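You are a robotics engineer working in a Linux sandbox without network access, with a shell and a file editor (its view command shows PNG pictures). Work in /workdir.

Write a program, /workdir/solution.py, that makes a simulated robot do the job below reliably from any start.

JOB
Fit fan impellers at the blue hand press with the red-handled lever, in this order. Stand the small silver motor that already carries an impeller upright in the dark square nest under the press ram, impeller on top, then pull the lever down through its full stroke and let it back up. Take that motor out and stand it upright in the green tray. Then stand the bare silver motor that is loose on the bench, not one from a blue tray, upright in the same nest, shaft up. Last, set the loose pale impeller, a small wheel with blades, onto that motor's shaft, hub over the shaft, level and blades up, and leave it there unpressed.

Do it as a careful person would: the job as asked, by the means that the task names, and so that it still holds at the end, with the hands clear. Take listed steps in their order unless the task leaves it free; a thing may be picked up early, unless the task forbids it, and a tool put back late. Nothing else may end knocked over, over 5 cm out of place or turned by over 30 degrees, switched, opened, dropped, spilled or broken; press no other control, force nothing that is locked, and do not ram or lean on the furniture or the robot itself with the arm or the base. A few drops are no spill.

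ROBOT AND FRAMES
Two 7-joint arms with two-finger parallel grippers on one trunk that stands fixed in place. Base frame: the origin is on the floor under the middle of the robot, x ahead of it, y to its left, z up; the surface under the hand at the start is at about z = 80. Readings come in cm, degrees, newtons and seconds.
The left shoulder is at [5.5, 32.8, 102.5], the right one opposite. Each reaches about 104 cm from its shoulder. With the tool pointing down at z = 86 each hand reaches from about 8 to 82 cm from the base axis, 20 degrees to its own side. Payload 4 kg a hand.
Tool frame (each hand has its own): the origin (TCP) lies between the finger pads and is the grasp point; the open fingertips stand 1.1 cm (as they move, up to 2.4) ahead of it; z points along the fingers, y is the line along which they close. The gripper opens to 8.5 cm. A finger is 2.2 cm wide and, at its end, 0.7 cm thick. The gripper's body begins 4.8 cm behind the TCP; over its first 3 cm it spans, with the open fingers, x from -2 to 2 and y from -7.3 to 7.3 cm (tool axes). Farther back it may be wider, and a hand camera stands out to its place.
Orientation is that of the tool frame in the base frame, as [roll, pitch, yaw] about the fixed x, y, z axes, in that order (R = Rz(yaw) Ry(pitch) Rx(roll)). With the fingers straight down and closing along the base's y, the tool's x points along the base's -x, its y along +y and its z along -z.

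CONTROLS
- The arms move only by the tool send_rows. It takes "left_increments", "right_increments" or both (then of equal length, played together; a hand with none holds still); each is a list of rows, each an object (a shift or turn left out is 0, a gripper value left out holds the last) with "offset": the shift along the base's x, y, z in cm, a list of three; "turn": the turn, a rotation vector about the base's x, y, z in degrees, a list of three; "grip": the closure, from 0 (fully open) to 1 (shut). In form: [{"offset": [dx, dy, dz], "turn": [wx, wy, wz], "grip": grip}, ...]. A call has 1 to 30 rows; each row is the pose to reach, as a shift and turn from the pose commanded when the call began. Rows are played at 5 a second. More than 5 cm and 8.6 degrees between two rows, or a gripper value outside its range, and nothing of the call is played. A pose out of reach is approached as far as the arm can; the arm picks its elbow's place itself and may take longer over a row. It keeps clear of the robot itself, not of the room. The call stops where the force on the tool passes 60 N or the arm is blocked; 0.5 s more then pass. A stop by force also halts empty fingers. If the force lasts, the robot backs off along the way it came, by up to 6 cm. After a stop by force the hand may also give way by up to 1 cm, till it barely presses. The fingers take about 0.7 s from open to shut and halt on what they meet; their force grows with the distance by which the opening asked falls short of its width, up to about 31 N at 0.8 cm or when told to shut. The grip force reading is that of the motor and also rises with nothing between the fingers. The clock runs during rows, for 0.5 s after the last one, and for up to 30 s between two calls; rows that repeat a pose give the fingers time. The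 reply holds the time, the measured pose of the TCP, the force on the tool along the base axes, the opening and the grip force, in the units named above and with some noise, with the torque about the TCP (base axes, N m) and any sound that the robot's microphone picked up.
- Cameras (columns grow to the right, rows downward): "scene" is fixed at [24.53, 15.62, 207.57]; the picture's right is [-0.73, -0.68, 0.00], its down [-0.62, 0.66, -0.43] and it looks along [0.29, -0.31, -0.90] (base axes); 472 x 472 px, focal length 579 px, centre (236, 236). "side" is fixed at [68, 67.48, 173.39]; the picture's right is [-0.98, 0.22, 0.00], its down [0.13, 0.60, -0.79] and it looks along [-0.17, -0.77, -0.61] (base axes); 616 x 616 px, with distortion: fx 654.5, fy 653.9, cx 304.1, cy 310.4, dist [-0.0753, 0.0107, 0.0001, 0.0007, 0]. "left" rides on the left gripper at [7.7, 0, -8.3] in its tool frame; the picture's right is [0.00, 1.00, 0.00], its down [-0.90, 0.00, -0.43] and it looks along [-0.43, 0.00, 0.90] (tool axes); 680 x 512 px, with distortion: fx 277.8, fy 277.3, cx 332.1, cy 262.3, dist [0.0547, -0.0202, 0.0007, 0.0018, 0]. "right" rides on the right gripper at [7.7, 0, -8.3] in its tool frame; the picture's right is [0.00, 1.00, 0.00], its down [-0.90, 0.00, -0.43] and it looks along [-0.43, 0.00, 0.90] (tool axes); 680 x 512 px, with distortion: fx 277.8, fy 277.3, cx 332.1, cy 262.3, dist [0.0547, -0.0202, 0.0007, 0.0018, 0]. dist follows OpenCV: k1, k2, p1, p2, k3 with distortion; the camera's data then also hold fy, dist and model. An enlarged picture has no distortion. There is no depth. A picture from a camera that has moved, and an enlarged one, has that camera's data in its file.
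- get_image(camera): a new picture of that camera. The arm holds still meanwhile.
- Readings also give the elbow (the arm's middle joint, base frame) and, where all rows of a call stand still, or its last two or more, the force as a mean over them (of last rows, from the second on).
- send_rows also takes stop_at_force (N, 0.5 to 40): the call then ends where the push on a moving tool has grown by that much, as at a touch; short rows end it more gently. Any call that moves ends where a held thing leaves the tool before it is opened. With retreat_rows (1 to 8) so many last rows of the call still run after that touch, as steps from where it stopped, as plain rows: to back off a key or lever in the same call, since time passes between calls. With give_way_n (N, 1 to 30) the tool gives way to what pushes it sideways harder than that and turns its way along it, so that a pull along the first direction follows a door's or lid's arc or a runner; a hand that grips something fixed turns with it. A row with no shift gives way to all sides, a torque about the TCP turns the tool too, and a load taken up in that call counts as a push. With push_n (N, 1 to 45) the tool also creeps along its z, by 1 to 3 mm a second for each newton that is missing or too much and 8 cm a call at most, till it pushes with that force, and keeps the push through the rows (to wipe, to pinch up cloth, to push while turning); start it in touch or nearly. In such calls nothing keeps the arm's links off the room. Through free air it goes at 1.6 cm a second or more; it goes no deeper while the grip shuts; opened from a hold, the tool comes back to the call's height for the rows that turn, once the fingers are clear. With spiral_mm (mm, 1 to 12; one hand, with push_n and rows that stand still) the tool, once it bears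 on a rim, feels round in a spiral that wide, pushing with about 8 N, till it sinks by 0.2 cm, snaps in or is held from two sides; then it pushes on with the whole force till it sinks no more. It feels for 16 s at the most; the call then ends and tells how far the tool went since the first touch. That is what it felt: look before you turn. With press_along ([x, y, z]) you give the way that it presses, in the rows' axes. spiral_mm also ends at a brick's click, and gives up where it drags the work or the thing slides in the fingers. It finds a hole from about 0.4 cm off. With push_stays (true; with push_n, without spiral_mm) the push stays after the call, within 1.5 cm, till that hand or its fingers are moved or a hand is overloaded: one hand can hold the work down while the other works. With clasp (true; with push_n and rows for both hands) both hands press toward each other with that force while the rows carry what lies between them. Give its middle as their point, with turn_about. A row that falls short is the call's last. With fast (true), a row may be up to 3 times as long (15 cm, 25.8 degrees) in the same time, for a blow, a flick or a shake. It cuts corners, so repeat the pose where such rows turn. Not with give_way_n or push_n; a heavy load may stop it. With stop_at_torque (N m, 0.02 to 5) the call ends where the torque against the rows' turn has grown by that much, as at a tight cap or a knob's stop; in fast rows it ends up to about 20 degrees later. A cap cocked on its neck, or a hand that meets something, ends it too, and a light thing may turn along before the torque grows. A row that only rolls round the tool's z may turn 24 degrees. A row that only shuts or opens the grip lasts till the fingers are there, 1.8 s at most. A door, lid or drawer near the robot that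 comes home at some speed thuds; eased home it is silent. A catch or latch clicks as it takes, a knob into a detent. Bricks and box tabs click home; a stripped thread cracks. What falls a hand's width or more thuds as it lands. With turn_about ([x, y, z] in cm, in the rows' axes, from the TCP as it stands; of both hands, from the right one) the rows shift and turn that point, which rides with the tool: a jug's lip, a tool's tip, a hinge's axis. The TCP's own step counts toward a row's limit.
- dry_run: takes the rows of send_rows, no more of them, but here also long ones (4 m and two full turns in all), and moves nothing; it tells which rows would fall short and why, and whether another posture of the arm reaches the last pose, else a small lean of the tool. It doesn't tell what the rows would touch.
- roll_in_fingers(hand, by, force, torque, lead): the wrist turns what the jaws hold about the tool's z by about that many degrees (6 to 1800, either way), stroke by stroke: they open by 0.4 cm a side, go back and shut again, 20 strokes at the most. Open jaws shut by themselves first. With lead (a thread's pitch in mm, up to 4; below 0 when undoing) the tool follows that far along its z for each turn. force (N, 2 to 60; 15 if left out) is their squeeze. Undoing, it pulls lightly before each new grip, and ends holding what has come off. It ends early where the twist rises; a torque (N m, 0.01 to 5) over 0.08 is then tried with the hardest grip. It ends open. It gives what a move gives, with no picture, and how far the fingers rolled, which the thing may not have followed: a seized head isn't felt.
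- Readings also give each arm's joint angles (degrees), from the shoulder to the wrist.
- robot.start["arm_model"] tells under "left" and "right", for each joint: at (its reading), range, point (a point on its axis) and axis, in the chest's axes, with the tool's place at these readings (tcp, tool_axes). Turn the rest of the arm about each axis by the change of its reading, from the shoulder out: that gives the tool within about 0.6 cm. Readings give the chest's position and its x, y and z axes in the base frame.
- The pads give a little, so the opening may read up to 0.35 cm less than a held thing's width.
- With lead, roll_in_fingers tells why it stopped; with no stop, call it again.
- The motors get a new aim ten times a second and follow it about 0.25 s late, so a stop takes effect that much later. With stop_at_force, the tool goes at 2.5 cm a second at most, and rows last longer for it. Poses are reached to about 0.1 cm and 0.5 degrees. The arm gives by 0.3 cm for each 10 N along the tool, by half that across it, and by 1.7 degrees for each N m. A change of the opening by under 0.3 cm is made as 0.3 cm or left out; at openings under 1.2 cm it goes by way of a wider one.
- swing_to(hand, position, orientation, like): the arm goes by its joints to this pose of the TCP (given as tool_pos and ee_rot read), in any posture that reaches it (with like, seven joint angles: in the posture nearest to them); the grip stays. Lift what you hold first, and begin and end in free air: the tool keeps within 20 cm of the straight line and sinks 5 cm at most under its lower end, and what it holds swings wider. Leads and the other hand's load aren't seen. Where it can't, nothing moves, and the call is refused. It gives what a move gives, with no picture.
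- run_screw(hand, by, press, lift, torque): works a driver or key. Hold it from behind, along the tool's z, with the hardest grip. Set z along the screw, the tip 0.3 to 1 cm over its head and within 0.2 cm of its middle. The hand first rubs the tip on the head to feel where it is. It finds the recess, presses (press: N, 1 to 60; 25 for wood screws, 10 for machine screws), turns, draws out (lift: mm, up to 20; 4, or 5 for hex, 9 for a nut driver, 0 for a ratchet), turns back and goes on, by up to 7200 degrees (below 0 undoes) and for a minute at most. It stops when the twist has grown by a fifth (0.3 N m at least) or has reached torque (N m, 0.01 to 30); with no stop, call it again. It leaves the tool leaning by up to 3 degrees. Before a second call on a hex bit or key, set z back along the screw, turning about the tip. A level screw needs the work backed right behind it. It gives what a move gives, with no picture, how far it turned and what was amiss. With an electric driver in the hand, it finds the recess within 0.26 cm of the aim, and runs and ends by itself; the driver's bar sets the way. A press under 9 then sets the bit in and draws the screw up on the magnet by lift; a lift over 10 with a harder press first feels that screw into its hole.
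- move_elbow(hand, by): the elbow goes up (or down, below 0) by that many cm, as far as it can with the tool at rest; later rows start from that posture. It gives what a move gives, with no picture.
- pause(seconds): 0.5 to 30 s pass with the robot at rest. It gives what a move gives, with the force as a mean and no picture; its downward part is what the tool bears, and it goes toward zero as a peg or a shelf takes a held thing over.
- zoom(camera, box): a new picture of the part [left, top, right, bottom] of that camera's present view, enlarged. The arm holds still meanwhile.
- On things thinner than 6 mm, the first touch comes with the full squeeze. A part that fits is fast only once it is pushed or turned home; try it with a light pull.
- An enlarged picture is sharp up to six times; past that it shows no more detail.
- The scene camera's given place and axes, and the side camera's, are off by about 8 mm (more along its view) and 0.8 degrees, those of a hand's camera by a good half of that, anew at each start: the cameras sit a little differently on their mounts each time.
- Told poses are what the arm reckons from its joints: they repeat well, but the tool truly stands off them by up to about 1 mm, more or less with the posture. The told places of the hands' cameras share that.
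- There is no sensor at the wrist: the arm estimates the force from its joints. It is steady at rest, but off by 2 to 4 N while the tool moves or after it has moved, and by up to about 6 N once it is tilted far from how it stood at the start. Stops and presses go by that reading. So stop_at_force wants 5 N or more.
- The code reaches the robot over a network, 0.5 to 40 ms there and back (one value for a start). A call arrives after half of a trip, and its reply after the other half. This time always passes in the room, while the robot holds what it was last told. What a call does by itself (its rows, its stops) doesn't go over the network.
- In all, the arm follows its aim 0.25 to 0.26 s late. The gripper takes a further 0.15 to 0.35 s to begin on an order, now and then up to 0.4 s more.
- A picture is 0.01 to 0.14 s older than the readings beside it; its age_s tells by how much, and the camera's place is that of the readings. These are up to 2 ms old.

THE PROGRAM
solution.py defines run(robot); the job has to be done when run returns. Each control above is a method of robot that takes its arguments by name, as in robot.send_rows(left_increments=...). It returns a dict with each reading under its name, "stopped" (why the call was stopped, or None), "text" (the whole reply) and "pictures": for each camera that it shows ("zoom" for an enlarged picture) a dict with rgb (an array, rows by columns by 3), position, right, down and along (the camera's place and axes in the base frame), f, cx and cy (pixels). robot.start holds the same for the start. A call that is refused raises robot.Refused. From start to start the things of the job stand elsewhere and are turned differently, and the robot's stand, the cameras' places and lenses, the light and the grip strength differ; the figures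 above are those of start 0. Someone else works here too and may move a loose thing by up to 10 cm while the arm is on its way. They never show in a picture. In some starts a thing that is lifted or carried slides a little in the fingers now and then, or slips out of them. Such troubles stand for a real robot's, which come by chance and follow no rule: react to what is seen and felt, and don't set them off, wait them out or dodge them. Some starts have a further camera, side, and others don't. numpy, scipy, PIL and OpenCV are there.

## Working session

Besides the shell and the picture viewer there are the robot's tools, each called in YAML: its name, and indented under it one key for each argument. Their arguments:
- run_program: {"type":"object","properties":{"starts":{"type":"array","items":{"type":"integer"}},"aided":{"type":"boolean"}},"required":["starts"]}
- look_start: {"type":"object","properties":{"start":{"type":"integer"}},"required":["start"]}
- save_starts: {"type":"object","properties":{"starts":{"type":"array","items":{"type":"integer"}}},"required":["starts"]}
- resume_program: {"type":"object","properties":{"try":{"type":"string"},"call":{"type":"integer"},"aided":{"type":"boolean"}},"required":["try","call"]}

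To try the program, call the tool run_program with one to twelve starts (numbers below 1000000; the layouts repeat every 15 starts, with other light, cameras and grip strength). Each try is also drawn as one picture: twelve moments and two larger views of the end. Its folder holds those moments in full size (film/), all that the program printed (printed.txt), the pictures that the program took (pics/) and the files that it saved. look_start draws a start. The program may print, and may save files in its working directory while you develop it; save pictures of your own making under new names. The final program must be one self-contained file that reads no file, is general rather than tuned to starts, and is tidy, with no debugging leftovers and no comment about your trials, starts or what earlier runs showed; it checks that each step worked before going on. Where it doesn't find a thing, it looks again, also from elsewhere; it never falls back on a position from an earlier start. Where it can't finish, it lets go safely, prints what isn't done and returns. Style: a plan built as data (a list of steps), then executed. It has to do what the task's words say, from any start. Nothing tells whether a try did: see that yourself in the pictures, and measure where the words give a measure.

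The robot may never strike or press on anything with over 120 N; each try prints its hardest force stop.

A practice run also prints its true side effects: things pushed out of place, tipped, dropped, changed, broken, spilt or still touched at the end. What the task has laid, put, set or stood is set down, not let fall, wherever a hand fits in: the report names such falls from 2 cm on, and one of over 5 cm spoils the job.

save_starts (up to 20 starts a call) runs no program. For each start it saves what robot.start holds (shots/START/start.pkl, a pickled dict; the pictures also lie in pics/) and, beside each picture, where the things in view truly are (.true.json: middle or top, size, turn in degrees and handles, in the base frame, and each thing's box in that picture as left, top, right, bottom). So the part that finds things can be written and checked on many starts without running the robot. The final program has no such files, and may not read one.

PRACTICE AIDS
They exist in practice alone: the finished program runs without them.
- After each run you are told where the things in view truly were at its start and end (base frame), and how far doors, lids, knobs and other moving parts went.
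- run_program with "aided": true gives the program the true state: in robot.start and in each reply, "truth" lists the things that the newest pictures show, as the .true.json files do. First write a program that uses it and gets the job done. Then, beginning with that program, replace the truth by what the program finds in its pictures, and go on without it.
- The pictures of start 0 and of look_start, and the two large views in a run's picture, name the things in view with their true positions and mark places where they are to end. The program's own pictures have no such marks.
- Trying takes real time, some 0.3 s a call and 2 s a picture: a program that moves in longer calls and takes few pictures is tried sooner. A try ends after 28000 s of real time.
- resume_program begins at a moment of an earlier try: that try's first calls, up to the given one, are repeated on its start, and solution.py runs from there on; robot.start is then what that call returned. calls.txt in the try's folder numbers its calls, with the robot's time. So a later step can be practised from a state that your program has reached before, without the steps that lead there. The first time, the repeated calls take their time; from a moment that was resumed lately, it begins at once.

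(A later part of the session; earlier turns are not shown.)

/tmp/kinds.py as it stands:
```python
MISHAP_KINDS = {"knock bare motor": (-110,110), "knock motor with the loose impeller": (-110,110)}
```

```bash
cd /workdir && ls src dev && wc -l src/* && cat mk.sh mkm.sh
```

```text
dev:
aided_run.py
aided_scene.py
base.py
coverage.py
drops.pkl
drops.py
e1.py
e2.py
e3.py
e4.py
e5.py
e6.py
e7.py
e8.py
fallen_all.py
fallen_eval.py
flip_eval.py
held.py
k1.py
k2.py
log.py
mishap.py
mounts.pkl
pics.py
room_dbg.py
rows.pkl
shape.py
shots.py
show.sh
slides.py
sub.py
sv.py
t_arm.py
t_lever.py
t_plan.py
tray_eval.py
traygrip.py
trouble.py
u.py
vl.py
w1.py
w2.py
w3.py
w4.py
w5.py
w6.py
w7.py
w8.py
w9.py
x1.py
y1.py
y2.py
y3.py
y4.py
y5.py
y6.py

src:
p0_head.py
p1_arm.py
p2_parts.py
p3a_fit.py
p3b_models.py
p3c_scene.py
p4_plan.py
p5_job.py
  110 src/p0_head.py
  162 src/p1_arm.py
  120 src/p2_parts.py
  232 src/p3a_fit.py
   98 src/p3b_models.py
  256 src/p3c_scene.py
  123 src/p4_plan.py
  600 src/p5_job.py
 1701 total
cat src/p0_head.py src/p1_arm.py src/p2_parts.py src/p3a_fit.py src/p3b_models.py src/p3c_scene.py src/p4_plan.py src/p5_job.py dev/log.py $1 > solution.py
echo "MISHAP_KINDS = $1" > /tmp/kinds.py; sh mk.sh "/tmp/kinds.py dev/mishap.py"; python -c "import solution"
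```

```bash
cd /workdir && cat src/p0_head.py src/p1_arm.py src/p2_parts.py
```

```text
"""Fit fan impellers at the hand press.

The left arm does the work with its fingers nearly level, so that the hand fits under the press
head; the right arm stands aside. Things are found by colour and then measured by fitting their
edges. Lengths are in cm, angles in degrees and forces in N, all in the base frame.
"""
from collections.abc import Callable
from contextlib import suppress
from dataclasses import dataclass
from functools import cache, cached_property
from itertools import chain, product

import cv2
import numpy as np
from scipy import ndimage, optimize, spatial
from scipy.spatial.transform import Rotation

UP = np.array([0.0, 0.0, 1.0])


class Trouble(Exception):
    """Something did not go as planned; the step may be tried again after a new look."""


class FellShort(Trouble):
    """The arm did not get to a pose."""


class NoWay(Trouble):
    """A part cannot be taken where it stands in a way that suits its place."""


def unit(vector):
    return vector / np.linalg.norm(vector, axis=-1, keepdims=True)


def turn(vector):
    """Rotation matrix of a rotation vector."""
    return Rotation.from_rotvec(vector, degrees=True).as_matrix()


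def turn_between(first, second):
    """Rotation vector that takes the first set of axes to the second."""
    return Rotation.from_matrix(second @ first.T).as_rotvec(degrees=True)


def heading(yaw):
    return np.array([np.cos(np.radians(yaw)), np.sin(np.radians(yaw)), 0.0])


def pointing(yaw, tilt):
    """The direction that is raised by tilt from straight down, toward the heading."""
    yaw, tilt = np.broadcast_arrays(np.radians(yaw), np.radians(tilt))
    return np.stack([np.sin(tilt) * np.cos(yaw), np.sin(tilt) * np.sin(yaw), -np.cos(tilt)], -1)


def tool_axes(yaw, tilt):
    """The tool's axes with the fingers pointing that way and the camera on top."""
    x, z = pointing(yaw, tilt + 90), pointing(yaw, tilt)
    return np.column_stack([x, np.cross(z, x), z])


def spaced(low, high, step):
    """Even steps of at most that size, both ends included."""
    return np.linspace(low, high, int(np.ceil(abs(high - low) / step - 1e-9)) + 1)


def grid(*axes):
    """Every combination of the values, one to a row."""
    return np.stack(np.meshgrid(*axes, indexing="ij"), -1).reshape(-1, len(axes)).astype(float)


def ring(radius, height, count):
    angle = np.linspace(0, 2 * np.pi, count, endpoint=False)
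    return np.column_stack([radius * np.cos(angle), radius * np.sin(angle), np.full(count, height)])


@dataclass
class Pose:
    """Where a thing is: its origin (a part's foot, the nest's floor, under the tray's middle) and axes."""
    at: np.ndarray
    axes: np.ndarray

    def place(self, points):
        return self.at + np.asarray(points, float) @ self.axes.T

    def local(self, points):
        return (points - self.at) @ self.axes

    def carry(self, other):
        """The pose that is given in this one's frame."""
        return Pose(self.place(other.at), self.axes @ other.axes)

    def relative(self, other):
        """The other pose in this one's frame."""
        return Pose(self.local(other.at), self.axes.T @ other.axes)

    @property
    def yaw(self):
        return np.degrees(np.arctan2(self.axes[1, 0], self.axes[0, 0]))

    @property
    def lean(self):
        return np.degrees(np.arccos(np.clip(self.axes[2, 2], -1, 1)))


def standing(at, yaw=0.0):
    return Pose(np.array(at, float), turn(yaw * UP))


# ---------------------------------------------------------------------------------------- the arm

FULL_OPENING = 8.5
STEEP = 45  # a hand tilted by less than this works from above
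UPPER_ARM, FOREARM, WRIST_TO_TCP = 42.1, 31.4, 31.0


class Arm:
    """One arm: moves that are checked against the readings, and its kinematics."""

    def __init__(self, robot, side):
        self.robot, self.side, self.reply = robot, side, robot.start
        model = robot.start["arm_model"][side]
        chest, origin = np.array(robot.start["chest axes"]).T, np.array(robot.start["chest position"])
        self.model_angles, self.limits = np.array(model["at"]), np.array(model["range"])
        self.model_points = np.array(model["point"]) @ chest.T + origin
        self.model_axes = unit(np.array(model["axis"]) @ chest.T)
        self.model_tool = chest @ model["tcp"] + origin, chest @ np.array(model["tool_axes"]).T
        self.shoulder = self.model_points[1]

    def reading(self, name):
        return np.array(self.reply[f"{self.side}_{name}"], float)

    @property
    def position(self):
        return self.reading("tool_pos")

    @property
    def axes(self):
        return Rotation.from_euler("xyz", self.reading("ee_rot"), degrees=True).as_matrix()

    @property
    def pose(self):
        return Pose(self.position, self.axes)

    @property
    def yaw(self):
        """The hand's heading, counted from the direction in which the arm reaches out."""
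        closing, line = self.axes[:, 1], self.position - self.shoulder
        outward = np.degrees(np.arctan2(line[1], line[0]))
        return outward + (np.degrees(np.arctan2(closing[0], -closing[1])) - outward + 180) % 360 - 180

    @property
    def tilt(self):
        return np.degrees(np.arctan2(self.axes[2, 0], -self.axes[2, 2]))

    @property
    def opening(self):
        return float(self.reading("grip_width"))

    def forward(self, angles):
        """Position and axes of the tool at these joint angles."""
        axes, shift = np.eye(3), np.zeros(3)
        for point, axis, angle in zip(self.model_points, self.model_axes, angles - self.model_angles):
            joint = turn(axis * angle)
            shift, axes = shift + axes @ (point - joint @ point), axes @ joint
        return axes @ self.model_tool[0] + shift, axes @ self.model_tool[1]

    def posture(self, pose, tilt):
        """Joint angles for a pose, elbow on top; the wrist bends down for a steep hand, else up."""
        position, axes = pose[:3], tool_axes(pose[3], tilt)

        def error(angles):
            reached, reached_axes = self.forward(angles)
            return np.r_[reached - position, 0.5 * turn_between(reached_axes, axes), 0.1 * angles[2]]

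        wrist = position - WRIST_TO_TCP * axes[:, 2] - self.shoulder
        guess = [-np.degrees(np.arctan2(wrist[1], wrist[0])), 40, 0, 100, 0, 60 if tilt < STEEP else -60, 0]
        result = optimize.least_squares(error, guess, bounds=(self.limits[:, 0] + 4, self.limits[:, 1] - 4))
        if result.cost > 0.01:
            raise Trouble("no posture reaches the pose")
        return result.x

    def elbow_on_top(self, wrists):
        """The highest elbow for these wrist places, where all joints have the most room."""
        line = wrists - self.shoulder
        span = np.linalg.norm(line, axis=-1, keepdims=True)
        line = line / span
        along = (UPPER_ARM ** 2 - FOREARM ** 2 + span ** 2) / (2 * span)
        across = np.sqrt(np.maximum(UPPER_ARM ** 2 - along ** 2, 0))
        return self.shoulder + along * line + across * unit(UP - line[..., 2:] * line)

    def slack(self, positions, yaw, tilt):
        """About how many cm these tool poses keep from the arm's limits and from a straight wrist."""
        wrists = positions - WRIST_TO_TCP * pointing(yaw, tilt)
        line = wrists - self.shoulder
        span = np.linalg.norm(line, axis=-1)
        forearm = unit(wrists - self.elbow_on_top(wrists))
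        bend = np.degrees(np.arccos(np.clip(np.sum(forearm * pointing(yaw, tilt), -1), -1, 1)))
        twist = np.abs(yaw - np.degrees(np.arctan2(line[..., 1], line[..., 0])))
        return np.minimum.reduce([span - 27, 70.5 - span, wrists[..., 0] - 19,
                                  (bend - 13) / 2, (105 - bend) / 2, (140 - twist) / 4])

    def swing(self, angles):
        """Go along the straight line in joint space, in hops short enough to be predictable."""
        start = self.reading("joint angles")
        for part in spaced(0, 1, 36 / max(np.abs(angles - start).max(), 36))[1:]:
            like = start + part * (angles - start)
            position, axes = self.forward(like)
            orientation = Rotation.from_matrix(axes).as_euler("xyz", degrees=True)
            self.reply = self.robot.swing_to(hand=self.side, position=position.tolist(),
                                             orientation=orientation.tolist(), like=like.tolist())
            if self.reply["stopped"]:
                raise Trouble(f"the {self.side} arm was stopped: {self.reply['stopped']}")

    def raise_elbow(self):
        top = self.elbow_on_top(self.position - WRIST_TO_TCP * self.axes[:, 2])
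        sunk = top[2] - self.reading("elbow")[2]
        if sunk > 3:
            self.reply = self.robot.move_elbow(hand=self.side, by=float(sunk - 0.5))

    def send(self, poses, origin=None, **options):
        """One call of rows; origin is the commanded pose, where a load bends the arm off it."""
        position, axes = origin or (self.position, self.axes)
        rows = [{"offset": (p - position).tolist(), "turn": turn_between(axes, a).tolist()} for p, a in poses]
        self.reply = self.robot.send_rows(**{f"{self.side}_increments": rows}, **options)
        for line in self.reply["text"].split("\n"):
            if "heard" in line or "out of reach" in line:
                log(">>", line[:150])
        return self.reply["stopped"]

    def follow(self, waypoints, step):
        """Go through the waypoints in free air, at most step cm to a row."""
        poses = [(self.position, self.axes)]
        for position, axes in waypoints:
            last, last_axes = poses[-1]
            rotation = turn_between(last_axes, axes)
            rows = max(np.linalg.norm(position - last) / step, np.linalg.norm(rotation) / min(3 * step, 7), 1)
            poses += [(last + t * (position - last), turn(t * rotation) @ last_axes)
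                      for t in spaced(0, 1, 1 / rows)[1:]]
        for first in range(1, len(poses), 30):
            if first > 1:
                self.raise_elbow()
            part = poses[first:first + 30]
            if self.send(part):
                log("STOP", self.reply["stopped"], first, self.position, self.opening)
                raise Trouble(f"the arm was stopped: {self.reply['stopped']}")
            log("J", self.reading("joint angles").round()) if np.abs(self.reading("joint angles")[[2, 4]]).max() > 100 else None
            if np.linalg.norm(self.position - part[-1][0]) > 0.7:
                raise FellShort("the arm fell short of its aim")

    def shift(self, offset, step=2.0):
        self.follow([(self.position + offset, self.axes)], step)

    def settle(self):
        self.reply = self.robot.pause(seconds=0.5)

    def feel_along(self, offset, force):
        """Creep by an offset, or until something pushes back; tells whether it did."""
        rows = [(self.position + part * offset, self.axes) for part in spaced(0, 1, 0.45 / np.linalg.norm(offset))[1:]]
        return bool(self.send(rows, stop_at_force=force))

    def lower_to_touch(self, depth, aside=0.0):
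        """Sink slowly until the held thing bears on something; tells whether it did."""
        rows = [(self.position + aside - d * UP, self.axes) for d in spaced(0, depth, max(0.1, depth / 29))[1:]]
        return bool(self.send(rows, stop_at_force=5))

    def set_opening(self, width):
        rows = [{"grip": float(np.clip(1 - width / FULL_OPENING, 0, 1))}]
        self.reply = self.robot.send_rows(**{f"{self.side}_increments": rows})


# -------------------------------------------------------------------------------------- the parts

def pad_tip(opening):
    """How far the fingertips stand ahead of the TCP; they swing forward as they close."""
    return np.sqrt(32.5 - (opening / 2 - 0.6) ** 2) - 3.28


@dataclass(frozen=True)
class Grip:
    """How a part is taken: the hand's tilt, the TCP's place from the part's foot, the openings."""
    tilt: float
    back: float
    up: float
    opening: float
    width: float
    blind: bool = False  # whether the part cannot be measured in the shut fingers
    turn: float | None = None  # the hand's heading from the part's, where that matters
    slide: float = 2.3  # how far the part can sink in the fingers and still be held

    def tool(self, spots):
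        """Hand poses (x, y, z, yaw) for a part whose foot and approach are given in the same form."""
        spots = np.asarray(spots, float)
        yaw = np.radians(spots[..., 3])
        return spots + np.stack([-self.back * np.cos(yaw), -self.back * np.sin(yaw), self.up + 0 * yaw, 0 * yaw], -1)

    def approach(self, yaw):
        """The hand's heading for a part that has this one."""
        return (yaw + (self.turn or 0) + 210) % 360 - 210


@dataclass(frozen=True, eq=False)
class Kind:
    """A loose part: its bulk as cylinders (radius, bottom, top), its impeller's height, its grips."""
    name: str
    bulk: tuple
    wheel: float | None
    grips: tuple

    @property
    def upright(self):
        return self


@dataclass(frozen=True, eq=False)
class Fallen(Kind):
    """A part that has fallen over, from the ground under its middle. Its first grip can turn it up."""
    rest: Pose  # the frame of the upright part
    raised: Kind  # what it is once the hand has turned up
    raised_grip: Grip

    @property
    def upright(self):
        return self.raised.upright


def lying(part, rise, handles, raised_grip):
    """A part on its side, its top along x and rising by that angle; handles are (turn, height, width)."""
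    radius, length, level = part.bulk[0][0], part.bulk[-1][2], np.cos(np.radians(rise))
    rest = Pose(level * np.array([-length / 2, 0, radius]), turn([0, 90 - rise, 0]))
    x, _, z = rest.place([-raised_grip.back, 0, raised_grip.up])
    grips = [Grip(raised_grip.tilt - 90 + rise, -x, z, raised_grip.width + 1.8, raised_grip.width, True, 0)]
    variants = product((0, -20, 20, -35, 35), (0, 0.5, 1.0, 1.5, 2.0), (66, 25, 0), handles)
    for askew, lift, tilt, (side, height, width) in variants:
        (ahead, _, down), (x, _, z), tip = pointing(0, tilt) * [1, 1, -1], rest.place([0, 0, height]), pad_tip(width)
        back, below = (tip - 1.15) * ahead - x * heading(side + askew)[0], tip * down + 1.1 * ahead
        up = max(z + (tip - 1.15) * down, below + 0.3) + lift
        if up - below < z + (0.2 if width > 6 else -0.4):
            grips.append(Grip(tilt, back, up, min(width + 1.8 + abs(askew) / 25, FULL_OPENING), width, True, side + askew))
    widest = part.bulk[-1][0]
    bulk = ((np.hypot(length / 2, widest), 0, 2 * widest),)
    return Fallen(f"fallen {part.name}", bulk, part.wheel, tuple(grips), rest, part, raised_grip)


MOTOR_RADIUS, MOTOR_BODY, SHAFT_TIP = 1.4, 3.8, 5.3
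WHEEL_RADIUS, WHEEL_HEIGHT, BLADE_PITCH = 2.6, 1.55, 360 / 11
BY_THE_BODY = Grip(tilt=70, back=1.35, up=2.7, opening=6.4, width=2.8, slide=1.8)
LOW_ON_THE_BODY = Grip(tilt=64, back=1.45, up=2.3, opening=6.4, width=2.8)

FITTED = Kind("motor with the loose impeller", ((MOTOR_RADIUS, 0, 4.7), (WHEEL_RADIUS, 4.7, 6.3)), 4.7,
              (BY_THE_BODY, Grip(tilt=70, back=0.7, up=5.7, opening=6.6, width=5.2)))
PRESSED = Kind("pressed motor", ((MOTOR_RADIUS, 0, 4.2), (WHEEL_RADIUS, 4.2, 5.8)), 4.2,
               (Grip(tilt=70, back=1.35, up=2.55, opening=6.4, width=2.8, slide=1.8),
                Grip(tilt=70, back=0.7, up=5.0, opening=6.6, width=5.2)))
BARE = Kind("bare motor", ((MOTOR_RADIUS, 0, SHAFT_TIP),), None,
            (Grip(tilt=70, back=1.1, up=2.75, opening=5.4, width=2.8),
             Grip(tilt=70, back=1.2, up=5.95, opening=3.6, width=0.3, blind=True)))
WHEEL = Kind("impeller", ((WHEEL_RADIUS, 0, WHEEL_HEIGHT),), 0.0,
             (Grip(tilt=66, back=0.7, up=2.05, opening=6.8, width=5.2, slide=1.5),
              Grip(tilt=0, back=0.0, up=2.5, opening=6.6, width=5.2),
              Grip(tilt=25, back=0.3, up=2.6, opening=6.6, width=5.2)))

# The motor with the loose impeller is never taken by its ends: the fingers would press the impeller on.
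WHEEL_ON_EDGE = lying(WHEEL, 0, [(0, 0.3, 5.2), (180, 0.6, 5.2), (90, 0.8, 1.55), (-90, 0.8, 1.55)], WHEEL.grips[0])
FALLEN = (lying(FITTED, 14.4, [(0, 1.9, 2.8), (180, 5.0, 5.2)], LOW_ON_THE_BODY),
          lying(PRESSED, 16, [(0, 1.8, 2.8), (180, 4.5, 5.2), (90, 2.9, 6.3), (-90, 2.9, 6.3)], LOW_ON_THE_BODY),
          lying(BARE, 0, [(0, 2.0, 2.8), (180, 2.0, 2.8), (90, 2.6, 5.3), (-90, 2.6, 5.3)], LOW_ON_THE_BODY),
          WHEEL_ON_EDGE,
          Fallen("overturned impeller", WHEEL.bulk, 0.0, (Grip(-24, -0.4, 2.45, 6.8, 5.2, True), *WHEEL.grips),
                 Pose(WHEEL_HEIGHT * UP, turn([0, 180, 0])), WHEEL_ON_EDGE, Grip(66, 1.7, 3.0, 6.8, 5.2, True, 0)))

# The press, from the middle of the nest's floor: x toward its column, y to the left.
NEST_HEIGHT, NEST_HALF, NEST_OUTER, NEST_RIM = 3.8, 2.13, 2.65, 0.5
PLATE = (-6.1, 14.85, -8.0, 8.0, -0.8)  # front, back, right, left, top
PRESS_STANDING = (PLATE, (6.5, 15.0, -3.7, 3.7, 40.0))
PRESS_HANGING = ((-1.5, 1.5, -1.5, 1.5, 11.3), (-3.2, 12.0, -3.7, 3.7, 16.5), (0.5, 12.0, -8.0, 0.0, 18.5))
LEVER_PIVOT, LEVER_REST, LEVER_STROKE, LEVER_GRIP = np.array([3.0, -6.0, 21.1]), 72.9, 100.0, 20.5

TRAY_HALF, TRAY_WALL, TRAY_HEIGHT, TRAY_FLOOR = np.array([12.4, 8.9]), 0.8, 2.9, 0.4


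def rectangle(front, back, right, left, height=0.0):
    return np.array([[front, right, height], [back, right, height], [back, left, height], [front, left, height]])


def tray_walls(height):
    (x, y), wall = TRAY_HALF, TRAY_WALL
    return [rectangle(*wall_box, height) for wall_box in
            ((-x, x, -y, wall - y), (-x, x, y - wall, y), (-x, wall - x, -y, y), (x - wall, x, -y, y))]
```

```bash
cd /workdir && cat src/p3a_fit.py src/p3b_models.py
```

```text
# ------------------------------------------------------------------------------ pictures and fits

CELL, EDGE_WAYS = 0.25, 8
MAP_CORNER, MAP_SHAPE = np.array([-10.0, -80.0]), (480, 720)
MAP_POINTS = np.dstack([MAP_CORNER + CELL * np.dstack(np.indices(MAP_SHAPE)), np.zeros(MAP_SHAPE)])


def cell_of(point):
    return tuple(np.clip(np.round((point[:2] - MAP_CORNER) / CELL), 0, np.subtract(MAP_SHAPE, 1)).astype(int))


def draw(chart, points, value, corner=MAP_CORNER):
    """Fill the outline of the points, seen from above, on a map."""
    cells = np.round(16 * (points[:, :2] - corner) / CELL).astype(np.int32)
    return cv2.fillConvexPoly(chart, cv2.convexHull(cells[:, ::-1].copy()), float(value), shift=4)


def disc(radius):
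    return cv2.getStructuringElement(cv2.MORPH_ELLIPSE, (2 * round(radius / CELL) + 1,) * 2)


def ramp(value, low, high):
    return np.clip((value - low) / (high - low), 0, 1)


class Picture:
    """A picture from a camera at a known pose; hand is the gripper in it, as a model and its pose."""

    def __init__(self, data, camera, hand=()):
        self.camera, self.hand = camera, list(hand)
        self.focal = np.array([data["f"], data.get("fy", data["f"])])
        self.centre = np.array([data["cx"], data["cy"]]) - 0.5
        self.distortion = np.array(data.get("dist", [0.0] * 5))
        self.rgb = cv2.GaussianBlur(np.asarray(data["rgb"], np.float32), (0, 0), 0.8)
        self.size = np.array(self.rgb.shape[1::-1])

    def project(self, points):
        """Pixels of points; far outside the picture for points that are not well in front."""
        x, y, z = np.moveaxis(self.camera.local(points), -1, 0)
        front = z > 0.45 * np.hypot(x, y)
        x, y = x / np.where(front, z, 1e9), y / np.where(front, z, 1e9)
        k1, k2, p1, p2, k3 = self.distortion
        r2 = x * x + y * y
        gain = 1 + r2 * (k1 + r2 * (k2 + r2 * k3)) + 2 * (p1 * y + p2 * x)
        pixels = np.stack([x * gain + p2 * r2, y * gain + p1 * r2], -1) * self.focal + self.centre
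        return np.where(front[..., None], pixels, -1e4)

    def inside(self, pixels):
        return np.all((pixels > 3) & (pixels < self.size - 4), -1)

    @staticmethod
    def sample(image, pixels, **border):
        return cv2.remap(image, pixels.astype(np.float32), None, cv2.INTER_LINEAR, **border)

    @cached_property
    def colours(self):
        """How much each pixel looks like bench or tray, like the tray, like the press and like a part."""
        red, green, blue = np.moveaxis(np.log(self.rgb + 4), -1, 0)
        greenness, blueness = green - (red + blue) / 2, blue - red
        greenish = ramp(greenness, 0.11, 0.19) * ramp(blueness, -0.5, -0.3)
        grey = ramp(np.abs(greenness), 0.19, 0.11) * ramp(np.abs(blueness), 0.55, 0.35)
        return {"green": greenish, "tray": greenish * ramp(greenness, 0.42, 0.54),
                "blue": (1 - greenish) * ramp(blueness, 0.35, 0.55), "pale": grey * ramp(green, 4.1, 4.4),
                "blueness": blueness}

    def uncovered(self, things):
        """Which pixels show none of these things, each a model and its pose."""
        columns, rows = self.size // 4
        pixels = 4 * grid(range(rows), range(columns))[:, ::-1] + 1.5
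        rays = cv2.undistortPoints((pixels - self.centre) / self.focal, np.eye(3), self.distortion)[:, 0]
        far = self.camera.place(100 * np.column_stack([rays, np.ones(len(rays))]))
        covered = np.zeros(len(far), bool)
        for model, pose in things:
            covered |= model.hides(pose.local(far), pose.local(self.camera.at))
        clear = cv2.erode(np.float32(~covered).reshape(rows, columns), None)
        return cv2.resize(clear, tuple(self.size))

    @cached_property
    def past_hand(self):
        return self.uncovered(self.hand)

    def chart(self, image, height):
        """An image of the picture's size, laid onto the map of a level plane; 0 where nothing is seen."""
        return self.sample(image, self.project(MAP_POINTS + height * UP))

    @cached_property
    def edge_maps(self):
        """For each way that an edge can run, how strong an edge runs that way close to each pixel."""
        dx, dy = (cv2.Sobel(self.rgb, cv2.CV_32F, *order) / 4 for order in ((1, 0), (0, 1)))
        slopes = np.array([np.linalg.norm(dy * np.cos(angle) - dx * np.sin(angle), axis=-1)
                           for angle in np.arange(EDGE_WAYS, dtype=np.float32) * np.pi / EDGE_WAYS])
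        contrast = slopes * (slopes > 0.9 * slopes.max(0)) / (self.rgb.mean(-1) + 25)
        return [cv2.blur(cv2.dilate(each ** 2 / (each ** 2 + 0.1 ** 2), np.ones((5, 5))), (5, 5)) for each in contrast]

    def edges_across(self, pixels, normals, reach):
        """Offsets and strengths (0 to 1) of the edges that cross each normal within reach."""
        offsets = np.arange(-reach - 2, reach + 3)
        lines = pixels[:, None] + offsets[:, None] * normals[:, None]
        along = normals[:, None, ::-1] * [1, -1]
        profiles = sum(self.sample(self.rgb, lines + side * along, borderMode=cv2.BORDER_REPLICATE)
                       for side in (-2, 0, 2)) / 3
        slope = np.linalg.norm(profiles[:, 2:] - profiles[:, :-2], axis=-1)
        before, at, after = slope[:, :-2], slope[:, 1:-1], slope[:, 2:]
        peak = (at > before) & (at >= after)
        shift = np.where(peak, 0.5 * (after - before) / np.maximum(2 * at - before - after, 1e-9), 0)
        contrast = at / (profiles[:, 2:-2].mean(-1) + 25)
        return offsets[2:-2] + shift, peak * contrast ** 2 / (contrast ** 2 + 0.07 ** 2)


class Model:
    """A thing as convex solids, each given by its corners, with sample points along their edges."""

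    def __init__(self, solids, spacing):
        self.planes, samples = [], []
        for corners in solids:
            hull = spatial.ConvexHull(corners)
            self.planes.append(np.unique(hull.equations.round(6), axis=0))
            normals = hull.equations[:, :3]
            for face, corner in np.ndindex(hull.simplices.shape):
                other = hull.neighbors[face, corner]
                if other > face and normals[face] @ normals[other] < 0.9999:
                    first, last = corners[np.delete(hull.simplices[face], corner)]
                    count = round(np.linalg.norm(last - first) / spacing)
                    samples += [(first + t * (last - first), unit(last - first), normals[face], normals[other])
                                for t in (np.arange(count) + 0.5) / max(count, 1)]
        self.points, self.tangents, *self.faces = np.swapaxes(samples, 0, 1)

    def hides(self, points, eye):
        """Which points lie behind the solids, all in the model's frame."""
        hidden = np.zeros(len(points), bool)
        for planes in self.planes:
            depth = points @ planes[:, :3].T + planes[:, 3] + 0.01
            rate = (eye - points) @ planes[:, :3].T + 1e-12
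            enter = np.where(rate < 0, -depth / rate, 0).max(1)
            hidden |= enter < np.where(rate > 0, -depth / rate, 1).min(1)
        return hidden

    def visible(self, pose, picture, others):
        """Points and tangents of the outline and of the sharp edges that a picture shows past the others."""
        eye = pose.local(picture.camera.at)
        first, second = (np.sum(normal * (eye - self.points), 1) > 0 for normal in self.faces)
        sharp = np.sum(self.faces[0] * self.faces[1], 1) < 0.78
        chosen = np.flatnonzero(((first != second) | first & sharp)
                                & picture.inside(picture.project(pose.place(self.points))))
        for model, at in [(self, pose), *others]:
            chosen = chosen[~model.hides(at.local(pose.place(self.points[chosen])), at.local(picture.camera.at))]
        return pose.place(self.points[chosen]), self.tangents[chosen] @ pose.axes.T


def fit(model, pose, pictures, freedom, reach, others=()):
    """Move a model until its edges lie on those in the pictures; gives the pose and the share that do.

    freedom is how far the first pose may be off (three shifts, three turns; 0 holds one fixed),
    reach how many cm away an edge is looked for at first, and others are things that may hide it.
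    """
    freedom = np.array(freedom) * [1, 1, 1, *[np.radians(1)] * 3]
    pivot, total, share = model.points.mean(0), np.zeros(6), 0.0
    for near in (reach, reach / 2.5, reach / 6, 0):
        terms = []
        for picture in pictures:
            points, tangents = model.visible(pose, picture, [*picture.hand, *others])
            if len(points) < 8:
                continue
            pixels = picture.project(points)
            rates = np.stack([picture.project(points + 0.01 * way) - pixels for way in np.eye(3)], -1) / 0.01
            normals = unit(np.einsum("nij,nj->ni", rates, tangents)[:, ::-1] * [1, -1])
            pull = np.einsum("ni,nij->nj", normals, rates)
            spread = max(near * np.median(np.linalg.norm(pull, axis=1)) / 2, 1.5)
            jacobian = np.hstack([pull, np.cross(points - pose.place(pivot), pull)]) * freedom
            terms.append((jacobian, spread, *picture.edges_across(pixels, normals, int(2.5 * spread) + 2)))
        if not terms:
            return pose, 0.0
        step = np.zeros(6)
        for narrowing in np.geomspace(1, 0.5, 7):
            matrix, vector, matched = np.eye(6), -total, []
            for jacobian, spread, offsets, strengths in terms:
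                sigma = spread * narrowing
                votes = strengths * np.exp(-0.5 * ((offsets - (jacobian @ step)[:, None]) / sigma) ** 2)
                weights = 1 / (votes.sum(1) + 0.15) / sigma ** 2
                matrix += jacobian.T @ (jacobian * (weights * votes.sum(1))[:, None])
                vector += jacobian.T @ (weights * np.sum(votes * offsets, 1))
                matched.append(votes.max(1))
            step = np.linalg.solve(matrix, vector)
        total, share = total + step, np.concatenate(matched).mean()
        rotation, middle = turn(np.degrees(step * freedom)[3:]), pose.place(pivot)
        pose = Pose(middle + (step * freedom)[:3] + rotation @ (pose.at - middle), rotation @ pose.axes)
    return pose, share


def share_of(fitted):
    return fitted[1]


def cover(model, pose, picture, others, shifts=np.zeros((1, 3))):
    """At each shift, the share of a model's edges that have a picture's edge near them; hidden ones count half."""
    points, tangents = model.visible(pose, picture, [*picture.hand, *others])
    count = len(model.visible(pose, picture, [])[0]) + 10
    dx, dy = (picture.project(points + 0.01 * tangents) - picture.project(points)).T
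    ways = np.round(np.arctan2(dy, dx) / np.pi * EDGE_WAYS) % EDGE_WAYS
    found = [picture.sample(edges, picture.project(points[ways == way] + shifts[:, None])) - 0.5
             for way, edges in enumerate(picture.edge_maps) if way in ways]
    return 0.5 + np.hstack([np.zeros((len(shifts), 1)), *found]).sum(1) / count


def overlays(model, poses, shifts, picture, others, count):
    """The few of these poses that cover the most edges, each at its best shift."""
    covers = np.array([cover(model, pose, picture, others, shifts) for pose in poses])
    return [Pose(poses[best].at + shifts[covers[best].argmax()], poses[best].axes)
            for best in np.argsort(-covers.max(1))[:count]]


def match(pictures, colour, height, pattern, yaws=(0.0,), others=()):
    """Maps of how well a pattern fits a colour at that height (1 at best), and at which yaw.

    The pattern is a list of outlines drawn one over the other, each with the weight of its field:
    above 0 where the colour should be, below 0 where it should not. What shows one of the other
    things does not count as that colour.
    """
    votes = sum(each.chart(np.dstack([2 * each.colours[colour] * each.uncovered(others) - 1, np.ones_like(each.past_hand)])
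                           * each.past_hand[..., None], height) for each in pictures)
    chart = votes[..., 0] / np.maximum(votes[..., 1], 1)
    half = round(max(np.linalg.norm(outline, axis=1).max() for outline, _ in pattern) / CELL)
    scores = []
    for yaw in yaws:
        fields = np.full((2 * half + 1,) * 2, -1, np.float32)
        for number, (outline, _) in enumerate(pattern):
            draw(fields, outline @ turn(yaw * UP).T, number, corner=-half * CELL)
        kernel = sum(weight * (fields == number) / np.sum(fields == number) for number, (_, weight) in enumerate(pattern))
        scores.append(cv2.filter2D(chart, -1, kernel, borderType=cv2.BORDER_CONSTANT))
    return np.max(scores, axis=0), np.array(yaws)[np.argmax(scores, axis=0)]


def block(x, y, z):
    return grid(x, y, z)


def turned(profile, sides):
    """Corners of a round solid, from its (radius, height) pairs."""
    return np.vstack([ring(radius, height, sides) for radius, height in profile])


def walls(outer, inner, heights):
    (x, y), (i, j) = outer, inner
    return [solid for side in (-1, 1) for solid in (block([-x, x], [side * j, side * y], heights),
                                                    block([side * i, side * x], [-y, y], heights))]


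def pad_model(opening):
    """Both finger pads in the tool's frame: a light plate and its dark rubber, rounded at the tip."""
    tip, arc = pad_tip(opening), np.radians([0, 30, 60, 90])
    half = np.vstack([[1.1, tip - 3.74], np.column_stack([0.6 + 0.5 * np.cos(arc), tip - 0.5 + 0.5 * np.sin(arc)])])
    outline = np.vstack([half, half * [-1, 1]])
    return Model([np.array([[x, side * (opening / 2 + y), z] for x, z in outline for y in layer])
                  for side in (-1, 1) for layer in ((0, 0.147), (0.147, 0.655))], 0.1)


def gripper_model(opening):
    """The gripper in the tool's frame, roughly: it only serves to tell what the camera cannot see."""
    tip, inner = pad_tip(opening), opening / 2
    solids = [block([-3.9, 3.9], [-2.2, 2.2], [-12, -6.2])]
    for side in ([1, 1, 1], [1, -1, 1]):
        solids += [block([-1.15, 1.15], [inner - 0.03, inner + 0.7], [tip - 3.8, tip + 0.03]) * side,
                   np.vstack([block([-0.9, 0.9], [inner + 0.6, inner + 1.3], [tip - 0.6]),
                              block([-1.4, 1.4], [inner + 0.1, inner + 2.0], [tip - 4.0])]) * side,
                   np.vstack([block([-1.9, 1.9], [inner + 0.1, inner + 2.6], [tip - 4.3]),
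                              block([-2.0, 2.0], [0.6, 8.5], [-8.5])]) * side]
    return Model(solids, 5.0)


WHEEL_SOLIDS = [turned([(2.55, 0), (2.59, 0.04), (2.59, 0.11), (2.55, 0.15)], 24),
                turned([(0.49, 0.15), (0.49, 1.46), (0.4, WHEEL_HEIGHT)], 12),
                *[block([0.735, 0.858], [0.648, 2.355], [0.15, 1.35]) @ turn(blade * BLADE_PITCH * UP)
                  for blade in range(11)]]
MOTOR_SOLIDS = [turned([(1.34, 0), (1.41, 0.07), (1.41, 0.62)], 20),
                turned([(1.38, 0.62), (1.38, 3.685), (1.265, MOTOR_BODY)], 20),
                turned([(0.475, MOTOR_BODY), (0.475, 4.05), (0.425, 4.1)], 12),
                turned([(0.123, 4.1), (0.123, SHAFT_TIP)], 10)]
LYING_MOTOR_SOLIDS = [turned([(1.39, 0.03), (1.41, 0.62)], 40), turned([(1.39, 0.62), (1.37, 3.74)], 40),
                      *MOTOR_SOLIDS[2:]]
WHEEL_MODEL, MOTOR_MODEL = Model(WHEEL_SOLIDS, 0.2), Model(MOTOR_SOLIDS, 0.1)
PRESS_MODEL = Model([np.vstack([block([-5.6, 14.35], [-7.5, 7.5], [-NEST_HEIGHT, -0.8]),
                                block([-6.1, 14.85], [-8, 8], [-3.3, -1.3])]),
                     *walls((2.65, 2.65), (2.13, 2.13), [-0.8, 0.5]), block([-2.6, 2.6], [-2.6, 2.6], [-0.8, 0]),
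                     *[turned([(0.57, -0.8), (0.57, -0.5)], 10) + bolt for bolt in grid([-4.6, 13], [-6.5, 6.5], [0])],
                     np.vstack([block([6.87, 14], [-3.2, 3.2], [-0.8]), block([5.5, 12], [-3.2, 3.2], [16.5])]),
                     block([-1.2, 1.2], [-1.2, 1.2], [11.3, 16.5]), block([-3.2, 12], [-3.7, 3.7], [16.5, 24.8])], 0.4)
TRAY_MODEL = Model([*walls(TRAY_HALF - 0.4, TRAY_HALF - TRAY_WALL, [0, 2.6]), block([-12, 12], [-8.5, 8.5], [0, TRAY_FLOOR]),
                    *walls(TRAY_HALF, TRAY_HALF - TRAY_WALL, [2.6, TRAY_HEIGHT])], 0.6)

PRESS_PATTERN = [(rectangle(-10, 6, -12, 12), -0.3), (rectangle(-6.5, 6, -8.5, 8.5), 0),
                 (rectangle(-5.6, 6, -7.5, 7.5), 0.45), (rectangle(-2.6, 2.6, -2.6, 2.6), -0.25)]
TRAY_PATTERN = [(rectangle(-15, 15, -11.5, 11.5), -0.5), (rectangle(-12.4, 12.4, -8.9, 8.9), 0.5)]
WHEEL_PATTERN = [(ring(radius, 0, 24), weight) for radius, weight in ((3.9, -0.5), (2.9, 0), (2.4, 0.35), (1.7, 0.15))]
MOTOR_PATTERN = [(ring(radius, 0, 24), weight)
                 for radius, weight in ((2.4, -0.4), (1.6, 0), (1.15, 0.45), (0.6, 0), (0.35, -0.15))]
HEAP_PATTERN = [(ring(radius, 0, 24), weight) for radius, weight in ((5.4, -0.5), (4.2, 0), (1.2, 0.5))]


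@dataclass(frozen=True)
class Looks:
    """How a part shows in pictures."""
    model: Model  # the edges that are fitted
    seat: Pose  # that model's place on the part
    good: float  # the share of them that a good fit matches
    bulk: Model  # what it hides
    height: float  # of the pale face by which it is searched for
    radius: float
    pattern: list
    spins: tuple  # turns about its axis from which fits are begun

    def starts(self, pose):
        return [pose.carry(self.seat).carry(standing([0, 0, 0], spin)) for spin in self.spins]


@cache
def looks(kind):
    """An upright part is measured by its top alone, a fallen one by all of it."""
    solids = [turned([(radius, bottom), (radius, top)], 12) for radius, bottom, top in kind.upright.bulk]
    spins = (0,) if kind.wheel is None else tuple(np.arange(4) * BLADE_PITCH / 4)
    if isinstance(kind, Fallen):
        wheel = [] if kind.wheel is None else [solid + kind.wheel * UP for solid in WHEEL_SOLIDS]
        model = Model(wheel if kind.upright is WHEEL else wheel + LYING_MOTOR_SOLIDS, 0.15)
        bulk, middle = Model([kind.rest.place(solid) for solid in solids], 1.0), kind.upright.bulk[-1][2] / 2 * UP
        return Looks(model, kind.rest, 0.75, bulk, kind.rest.place(middle)[2], 0.7, HEAP_PATTERN, spins)
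    bulk = Model(solids, 1.0)
    if kind is BARE:
        return Looks(MOTOR_MODEL, standing([0, 0, 0]), 0.45, bulk, MOTOR_BODY, 0.9, MOTOR_PATTERN, spins)
    return Looks(WHEEL_MODEL, standing(kind.wheel * UP), 0.55, bulk, kind.wheel + 0.6, 1.9, WHEEL_PATTERN, spins)
```

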